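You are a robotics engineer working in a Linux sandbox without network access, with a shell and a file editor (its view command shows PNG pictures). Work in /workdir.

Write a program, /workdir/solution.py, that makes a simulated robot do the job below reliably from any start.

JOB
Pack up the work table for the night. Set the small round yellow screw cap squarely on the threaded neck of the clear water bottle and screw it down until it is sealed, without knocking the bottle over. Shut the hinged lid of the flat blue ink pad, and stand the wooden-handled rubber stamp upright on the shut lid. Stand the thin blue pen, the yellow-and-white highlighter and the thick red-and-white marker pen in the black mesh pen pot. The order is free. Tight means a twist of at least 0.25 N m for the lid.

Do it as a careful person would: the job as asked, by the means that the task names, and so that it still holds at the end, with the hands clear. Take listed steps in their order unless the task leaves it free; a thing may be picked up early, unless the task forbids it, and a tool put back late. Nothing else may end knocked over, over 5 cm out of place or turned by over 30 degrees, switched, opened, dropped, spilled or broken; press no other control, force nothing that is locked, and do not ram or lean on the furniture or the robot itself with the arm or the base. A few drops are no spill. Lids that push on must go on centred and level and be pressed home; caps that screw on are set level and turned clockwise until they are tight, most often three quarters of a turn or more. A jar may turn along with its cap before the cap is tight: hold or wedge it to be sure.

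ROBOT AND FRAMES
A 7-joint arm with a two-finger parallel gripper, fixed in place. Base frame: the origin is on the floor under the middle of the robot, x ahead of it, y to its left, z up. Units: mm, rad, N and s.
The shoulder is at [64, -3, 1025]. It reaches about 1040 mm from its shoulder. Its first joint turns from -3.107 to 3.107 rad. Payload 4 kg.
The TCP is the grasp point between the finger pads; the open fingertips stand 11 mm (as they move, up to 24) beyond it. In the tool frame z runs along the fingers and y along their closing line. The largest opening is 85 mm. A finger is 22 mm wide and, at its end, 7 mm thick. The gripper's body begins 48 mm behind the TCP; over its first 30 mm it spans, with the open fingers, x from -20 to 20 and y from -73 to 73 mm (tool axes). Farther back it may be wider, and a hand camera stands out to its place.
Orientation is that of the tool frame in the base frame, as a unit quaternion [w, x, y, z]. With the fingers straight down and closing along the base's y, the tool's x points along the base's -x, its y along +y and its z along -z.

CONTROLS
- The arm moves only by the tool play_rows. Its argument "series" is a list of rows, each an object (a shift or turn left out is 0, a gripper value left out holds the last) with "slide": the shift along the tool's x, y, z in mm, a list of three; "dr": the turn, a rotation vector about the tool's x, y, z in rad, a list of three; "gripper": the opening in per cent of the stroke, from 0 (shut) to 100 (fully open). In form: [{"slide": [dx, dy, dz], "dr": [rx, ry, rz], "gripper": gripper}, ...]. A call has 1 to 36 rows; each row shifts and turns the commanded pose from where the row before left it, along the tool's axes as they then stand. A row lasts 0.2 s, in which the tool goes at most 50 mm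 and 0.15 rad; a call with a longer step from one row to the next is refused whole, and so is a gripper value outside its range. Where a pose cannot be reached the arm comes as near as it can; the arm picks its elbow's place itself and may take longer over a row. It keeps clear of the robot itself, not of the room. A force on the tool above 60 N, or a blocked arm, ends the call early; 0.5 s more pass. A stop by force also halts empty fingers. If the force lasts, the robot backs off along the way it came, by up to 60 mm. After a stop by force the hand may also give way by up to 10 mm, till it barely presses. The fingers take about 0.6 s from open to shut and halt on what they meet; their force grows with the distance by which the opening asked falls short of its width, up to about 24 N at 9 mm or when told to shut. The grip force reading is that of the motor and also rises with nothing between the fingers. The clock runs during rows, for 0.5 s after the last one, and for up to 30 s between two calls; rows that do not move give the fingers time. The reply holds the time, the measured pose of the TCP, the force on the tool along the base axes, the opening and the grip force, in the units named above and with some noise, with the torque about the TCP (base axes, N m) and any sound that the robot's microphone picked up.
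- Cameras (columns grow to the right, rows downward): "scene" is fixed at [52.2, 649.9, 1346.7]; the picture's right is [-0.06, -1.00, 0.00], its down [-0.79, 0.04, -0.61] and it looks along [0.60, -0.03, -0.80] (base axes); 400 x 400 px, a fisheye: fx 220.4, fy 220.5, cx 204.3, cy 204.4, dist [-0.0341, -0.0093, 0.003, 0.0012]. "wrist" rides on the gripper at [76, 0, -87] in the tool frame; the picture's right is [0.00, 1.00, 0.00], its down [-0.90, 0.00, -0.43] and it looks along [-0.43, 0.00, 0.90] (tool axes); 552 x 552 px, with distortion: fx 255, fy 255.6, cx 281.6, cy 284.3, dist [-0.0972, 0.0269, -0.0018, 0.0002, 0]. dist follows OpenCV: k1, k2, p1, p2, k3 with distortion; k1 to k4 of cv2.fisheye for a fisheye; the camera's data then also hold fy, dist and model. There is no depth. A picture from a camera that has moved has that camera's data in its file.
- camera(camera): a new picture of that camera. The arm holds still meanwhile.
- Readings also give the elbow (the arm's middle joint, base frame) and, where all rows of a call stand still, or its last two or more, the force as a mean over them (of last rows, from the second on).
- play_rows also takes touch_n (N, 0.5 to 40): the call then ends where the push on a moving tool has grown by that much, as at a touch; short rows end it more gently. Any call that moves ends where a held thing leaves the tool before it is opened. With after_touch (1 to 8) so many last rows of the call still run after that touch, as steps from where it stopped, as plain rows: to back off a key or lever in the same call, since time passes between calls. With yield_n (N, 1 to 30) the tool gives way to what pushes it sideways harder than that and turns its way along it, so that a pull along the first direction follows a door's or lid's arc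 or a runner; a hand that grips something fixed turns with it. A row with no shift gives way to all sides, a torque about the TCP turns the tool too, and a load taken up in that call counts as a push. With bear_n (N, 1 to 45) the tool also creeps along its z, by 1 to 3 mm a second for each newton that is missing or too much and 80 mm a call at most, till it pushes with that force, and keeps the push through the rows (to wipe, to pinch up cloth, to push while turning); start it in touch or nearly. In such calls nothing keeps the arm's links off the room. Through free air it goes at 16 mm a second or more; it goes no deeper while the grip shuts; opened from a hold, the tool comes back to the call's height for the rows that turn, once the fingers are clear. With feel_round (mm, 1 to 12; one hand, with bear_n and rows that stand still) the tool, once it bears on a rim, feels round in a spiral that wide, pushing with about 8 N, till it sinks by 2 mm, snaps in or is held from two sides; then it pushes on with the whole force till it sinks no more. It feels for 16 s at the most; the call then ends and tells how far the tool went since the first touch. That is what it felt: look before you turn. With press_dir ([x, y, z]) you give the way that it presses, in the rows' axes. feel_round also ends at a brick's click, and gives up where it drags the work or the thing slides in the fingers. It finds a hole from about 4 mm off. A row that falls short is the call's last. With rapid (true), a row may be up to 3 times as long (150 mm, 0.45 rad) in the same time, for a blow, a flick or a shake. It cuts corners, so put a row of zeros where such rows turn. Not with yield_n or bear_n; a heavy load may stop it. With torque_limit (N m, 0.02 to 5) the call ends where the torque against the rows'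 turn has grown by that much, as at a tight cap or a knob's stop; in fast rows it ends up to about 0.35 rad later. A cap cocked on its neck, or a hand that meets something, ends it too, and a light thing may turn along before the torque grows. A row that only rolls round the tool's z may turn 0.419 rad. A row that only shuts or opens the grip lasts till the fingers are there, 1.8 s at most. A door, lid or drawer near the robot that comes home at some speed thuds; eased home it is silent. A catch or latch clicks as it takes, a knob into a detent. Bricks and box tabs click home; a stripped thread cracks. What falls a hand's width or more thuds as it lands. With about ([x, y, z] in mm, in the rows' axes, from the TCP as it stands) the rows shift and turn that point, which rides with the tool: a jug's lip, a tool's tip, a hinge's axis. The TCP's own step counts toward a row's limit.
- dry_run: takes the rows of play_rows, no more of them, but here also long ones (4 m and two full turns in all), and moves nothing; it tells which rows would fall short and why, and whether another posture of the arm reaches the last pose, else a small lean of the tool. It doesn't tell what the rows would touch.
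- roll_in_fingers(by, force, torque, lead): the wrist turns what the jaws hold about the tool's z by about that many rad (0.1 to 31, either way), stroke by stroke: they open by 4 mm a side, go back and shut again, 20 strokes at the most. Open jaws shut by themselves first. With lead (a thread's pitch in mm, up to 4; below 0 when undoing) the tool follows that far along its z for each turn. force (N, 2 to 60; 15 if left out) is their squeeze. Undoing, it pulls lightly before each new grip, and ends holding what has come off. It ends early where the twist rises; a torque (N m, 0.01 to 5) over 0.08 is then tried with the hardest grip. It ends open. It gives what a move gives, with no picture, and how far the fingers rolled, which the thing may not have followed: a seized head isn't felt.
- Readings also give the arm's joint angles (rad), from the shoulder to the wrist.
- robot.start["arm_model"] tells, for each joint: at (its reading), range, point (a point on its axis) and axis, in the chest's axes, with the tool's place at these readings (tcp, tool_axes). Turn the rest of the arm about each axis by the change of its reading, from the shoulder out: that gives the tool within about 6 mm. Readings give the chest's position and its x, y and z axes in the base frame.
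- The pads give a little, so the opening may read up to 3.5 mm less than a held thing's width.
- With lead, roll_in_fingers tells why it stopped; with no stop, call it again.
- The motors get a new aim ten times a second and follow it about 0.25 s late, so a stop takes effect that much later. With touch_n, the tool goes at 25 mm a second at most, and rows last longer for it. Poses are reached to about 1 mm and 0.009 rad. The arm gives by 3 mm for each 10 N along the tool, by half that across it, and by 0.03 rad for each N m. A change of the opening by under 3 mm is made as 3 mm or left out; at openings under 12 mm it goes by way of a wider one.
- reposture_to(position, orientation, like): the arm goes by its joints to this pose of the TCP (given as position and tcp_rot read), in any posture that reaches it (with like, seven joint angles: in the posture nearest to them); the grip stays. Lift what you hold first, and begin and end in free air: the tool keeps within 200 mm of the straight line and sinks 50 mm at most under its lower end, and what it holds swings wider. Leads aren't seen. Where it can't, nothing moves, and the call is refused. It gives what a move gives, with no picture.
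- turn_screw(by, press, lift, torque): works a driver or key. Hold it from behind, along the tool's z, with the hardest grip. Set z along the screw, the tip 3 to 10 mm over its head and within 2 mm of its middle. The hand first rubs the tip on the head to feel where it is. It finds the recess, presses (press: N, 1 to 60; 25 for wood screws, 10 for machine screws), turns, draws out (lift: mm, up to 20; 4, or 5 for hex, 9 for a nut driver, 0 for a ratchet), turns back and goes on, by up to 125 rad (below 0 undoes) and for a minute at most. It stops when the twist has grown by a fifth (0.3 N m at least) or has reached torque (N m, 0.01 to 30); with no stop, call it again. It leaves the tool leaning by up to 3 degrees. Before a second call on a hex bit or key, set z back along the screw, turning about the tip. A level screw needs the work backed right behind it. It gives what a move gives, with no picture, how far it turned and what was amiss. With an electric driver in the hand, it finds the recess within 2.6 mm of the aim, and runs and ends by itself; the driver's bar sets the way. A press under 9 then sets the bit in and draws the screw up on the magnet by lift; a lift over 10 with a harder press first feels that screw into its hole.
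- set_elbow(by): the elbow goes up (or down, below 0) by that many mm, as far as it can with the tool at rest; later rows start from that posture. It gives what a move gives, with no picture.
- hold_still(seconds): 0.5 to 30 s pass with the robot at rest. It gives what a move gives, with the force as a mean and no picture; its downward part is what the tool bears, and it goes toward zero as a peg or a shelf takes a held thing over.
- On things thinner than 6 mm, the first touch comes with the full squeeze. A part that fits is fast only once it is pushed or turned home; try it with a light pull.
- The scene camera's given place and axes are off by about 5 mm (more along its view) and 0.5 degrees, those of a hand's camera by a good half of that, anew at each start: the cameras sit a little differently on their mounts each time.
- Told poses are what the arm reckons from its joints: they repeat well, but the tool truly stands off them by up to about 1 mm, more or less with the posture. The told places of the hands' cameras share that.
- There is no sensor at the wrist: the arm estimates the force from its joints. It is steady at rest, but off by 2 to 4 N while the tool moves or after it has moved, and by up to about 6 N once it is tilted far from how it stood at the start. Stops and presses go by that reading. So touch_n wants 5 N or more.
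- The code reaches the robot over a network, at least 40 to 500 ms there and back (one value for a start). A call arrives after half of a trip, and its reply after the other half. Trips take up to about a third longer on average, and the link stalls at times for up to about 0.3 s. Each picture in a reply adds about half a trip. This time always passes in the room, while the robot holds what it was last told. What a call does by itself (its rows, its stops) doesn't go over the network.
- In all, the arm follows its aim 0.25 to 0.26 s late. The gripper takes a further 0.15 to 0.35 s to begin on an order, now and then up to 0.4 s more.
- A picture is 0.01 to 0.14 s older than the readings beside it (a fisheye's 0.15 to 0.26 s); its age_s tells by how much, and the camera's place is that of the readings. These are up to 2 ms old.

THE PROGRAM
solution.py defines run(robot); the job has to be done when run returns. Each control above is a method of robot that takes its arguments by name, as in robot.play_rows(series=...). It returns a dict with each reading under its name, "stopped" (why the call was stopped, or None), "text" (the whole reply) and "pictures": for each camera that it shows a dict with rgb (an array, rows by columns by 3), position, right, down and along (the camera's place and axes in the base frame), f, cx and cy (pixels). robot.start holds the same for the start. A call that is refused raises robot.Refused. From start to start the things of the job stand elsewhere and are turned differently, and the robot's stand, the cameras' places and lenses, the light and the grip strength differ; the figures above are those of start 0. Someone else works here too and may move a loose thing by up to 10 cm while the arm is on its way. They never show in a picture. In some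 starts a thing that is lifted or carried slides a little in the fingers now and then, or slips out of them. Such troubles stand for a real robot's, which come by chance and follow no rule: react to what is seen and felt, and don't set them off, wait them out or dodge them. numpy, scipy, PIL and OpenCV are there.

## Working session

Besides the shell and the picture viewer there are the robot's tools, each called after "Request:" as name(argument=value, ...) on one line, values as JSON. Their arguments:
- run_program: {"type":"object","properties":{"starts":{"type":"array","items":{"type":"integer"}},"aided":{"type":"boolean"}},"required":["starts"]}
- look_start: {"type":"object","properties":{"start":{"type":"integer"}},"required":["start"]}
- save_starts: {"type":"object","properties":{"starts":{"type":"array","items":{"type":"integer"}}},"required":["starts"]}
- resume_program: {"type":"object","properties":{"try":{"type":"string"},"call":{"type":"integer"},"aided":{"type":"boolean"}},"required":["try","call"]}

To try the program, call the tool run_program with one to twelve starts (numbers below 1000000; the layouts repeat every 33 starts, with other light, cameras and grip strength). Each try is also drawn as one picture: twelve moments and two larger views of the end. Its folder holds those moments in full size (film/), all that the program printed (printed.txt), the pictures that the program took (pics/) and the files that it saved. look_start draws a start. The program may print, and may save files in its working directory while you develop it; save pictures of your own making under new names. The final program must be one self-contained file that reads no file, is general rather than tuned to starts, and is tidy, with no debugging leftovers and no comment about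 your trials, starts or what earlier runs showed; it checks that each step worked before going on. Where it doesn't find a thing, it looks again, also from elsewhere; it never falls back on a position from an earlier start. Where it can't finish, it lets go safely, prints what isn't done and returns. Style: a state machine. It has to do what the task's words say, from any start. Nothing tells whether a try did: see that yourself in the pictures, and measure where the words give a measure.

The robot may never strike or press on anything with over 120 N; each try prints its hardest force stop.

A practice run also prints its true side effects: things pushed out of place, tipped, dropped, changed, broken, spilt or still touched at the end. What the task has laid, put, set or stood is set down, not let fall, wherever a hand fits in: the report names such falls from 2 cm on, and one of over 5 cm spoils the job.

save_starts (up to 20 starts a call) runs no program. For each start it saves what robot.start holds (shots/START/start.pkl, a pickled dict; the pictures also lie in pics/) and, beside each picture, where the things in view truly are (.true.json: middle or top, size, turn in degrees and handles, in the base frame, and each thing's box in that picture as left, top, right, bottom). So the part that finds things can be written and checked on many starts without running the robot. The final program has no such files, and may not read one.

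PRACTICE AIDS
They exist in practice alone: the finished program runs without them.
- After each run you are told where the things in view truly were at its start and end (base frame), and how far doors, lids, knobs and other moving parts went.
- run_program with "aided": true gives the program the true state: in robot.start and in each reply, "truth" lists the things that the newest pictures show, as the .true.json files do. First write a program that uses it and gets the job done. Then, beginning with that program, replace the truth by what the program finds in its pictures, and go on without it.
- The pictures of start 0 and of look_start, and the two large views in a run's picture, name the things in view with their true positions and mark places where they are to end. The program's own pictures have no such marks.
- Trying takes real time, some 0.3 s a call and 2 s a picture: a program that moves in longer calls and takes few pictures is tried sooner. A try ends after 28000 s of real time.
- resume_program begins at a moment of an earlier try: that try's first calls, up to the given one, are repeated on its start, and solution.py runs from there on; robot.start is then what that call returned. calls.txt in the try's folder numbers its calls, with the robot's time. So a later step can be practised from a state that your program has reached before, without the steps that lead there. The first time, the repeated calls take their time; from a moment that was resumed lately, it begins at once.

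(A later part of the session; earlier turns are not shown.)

View /workdir/pics/ends.png

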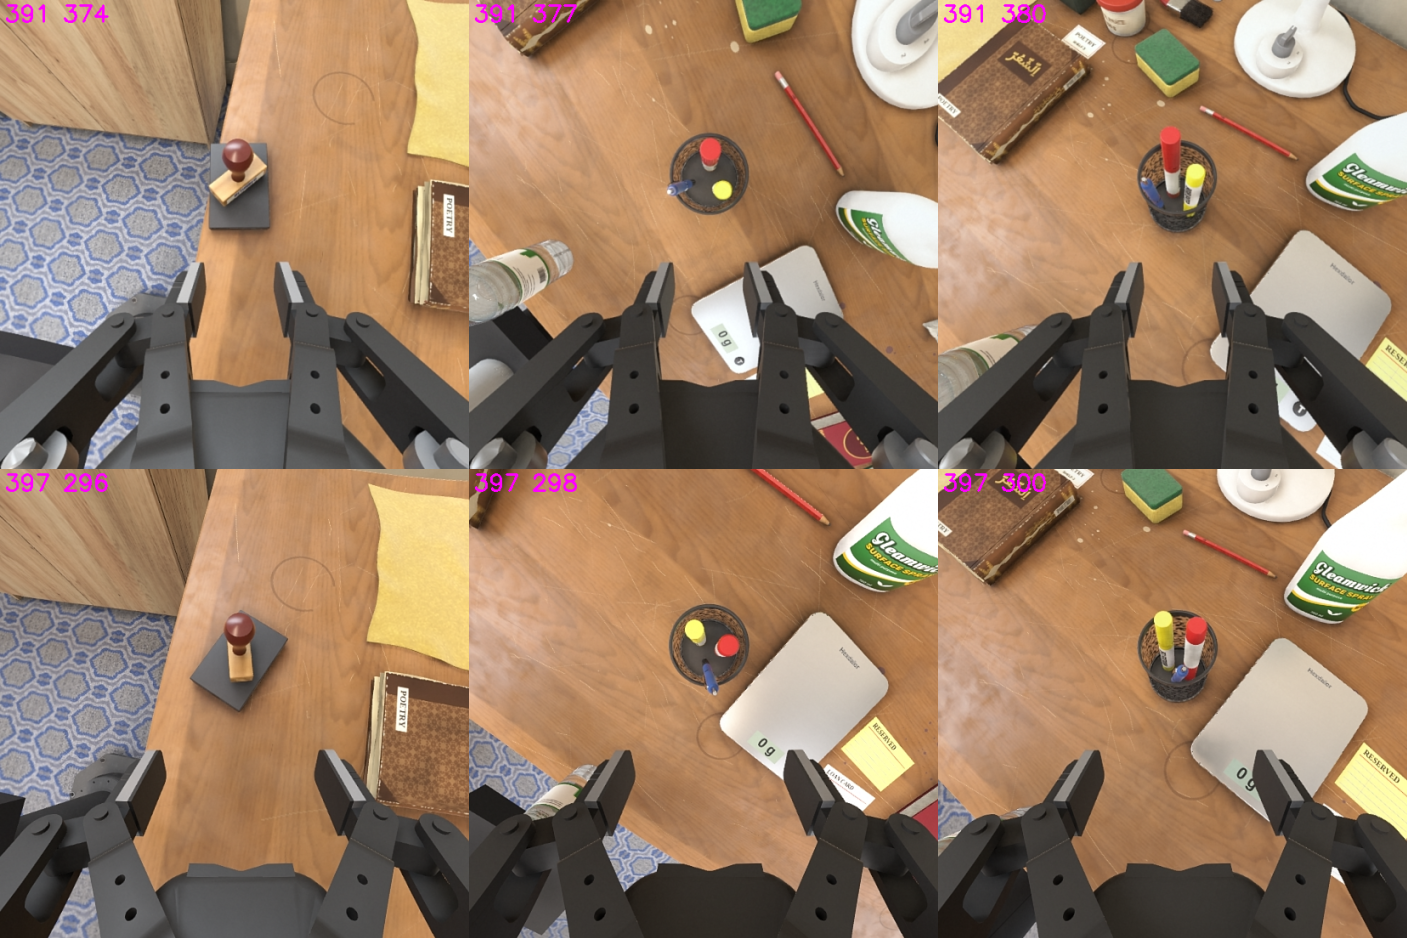

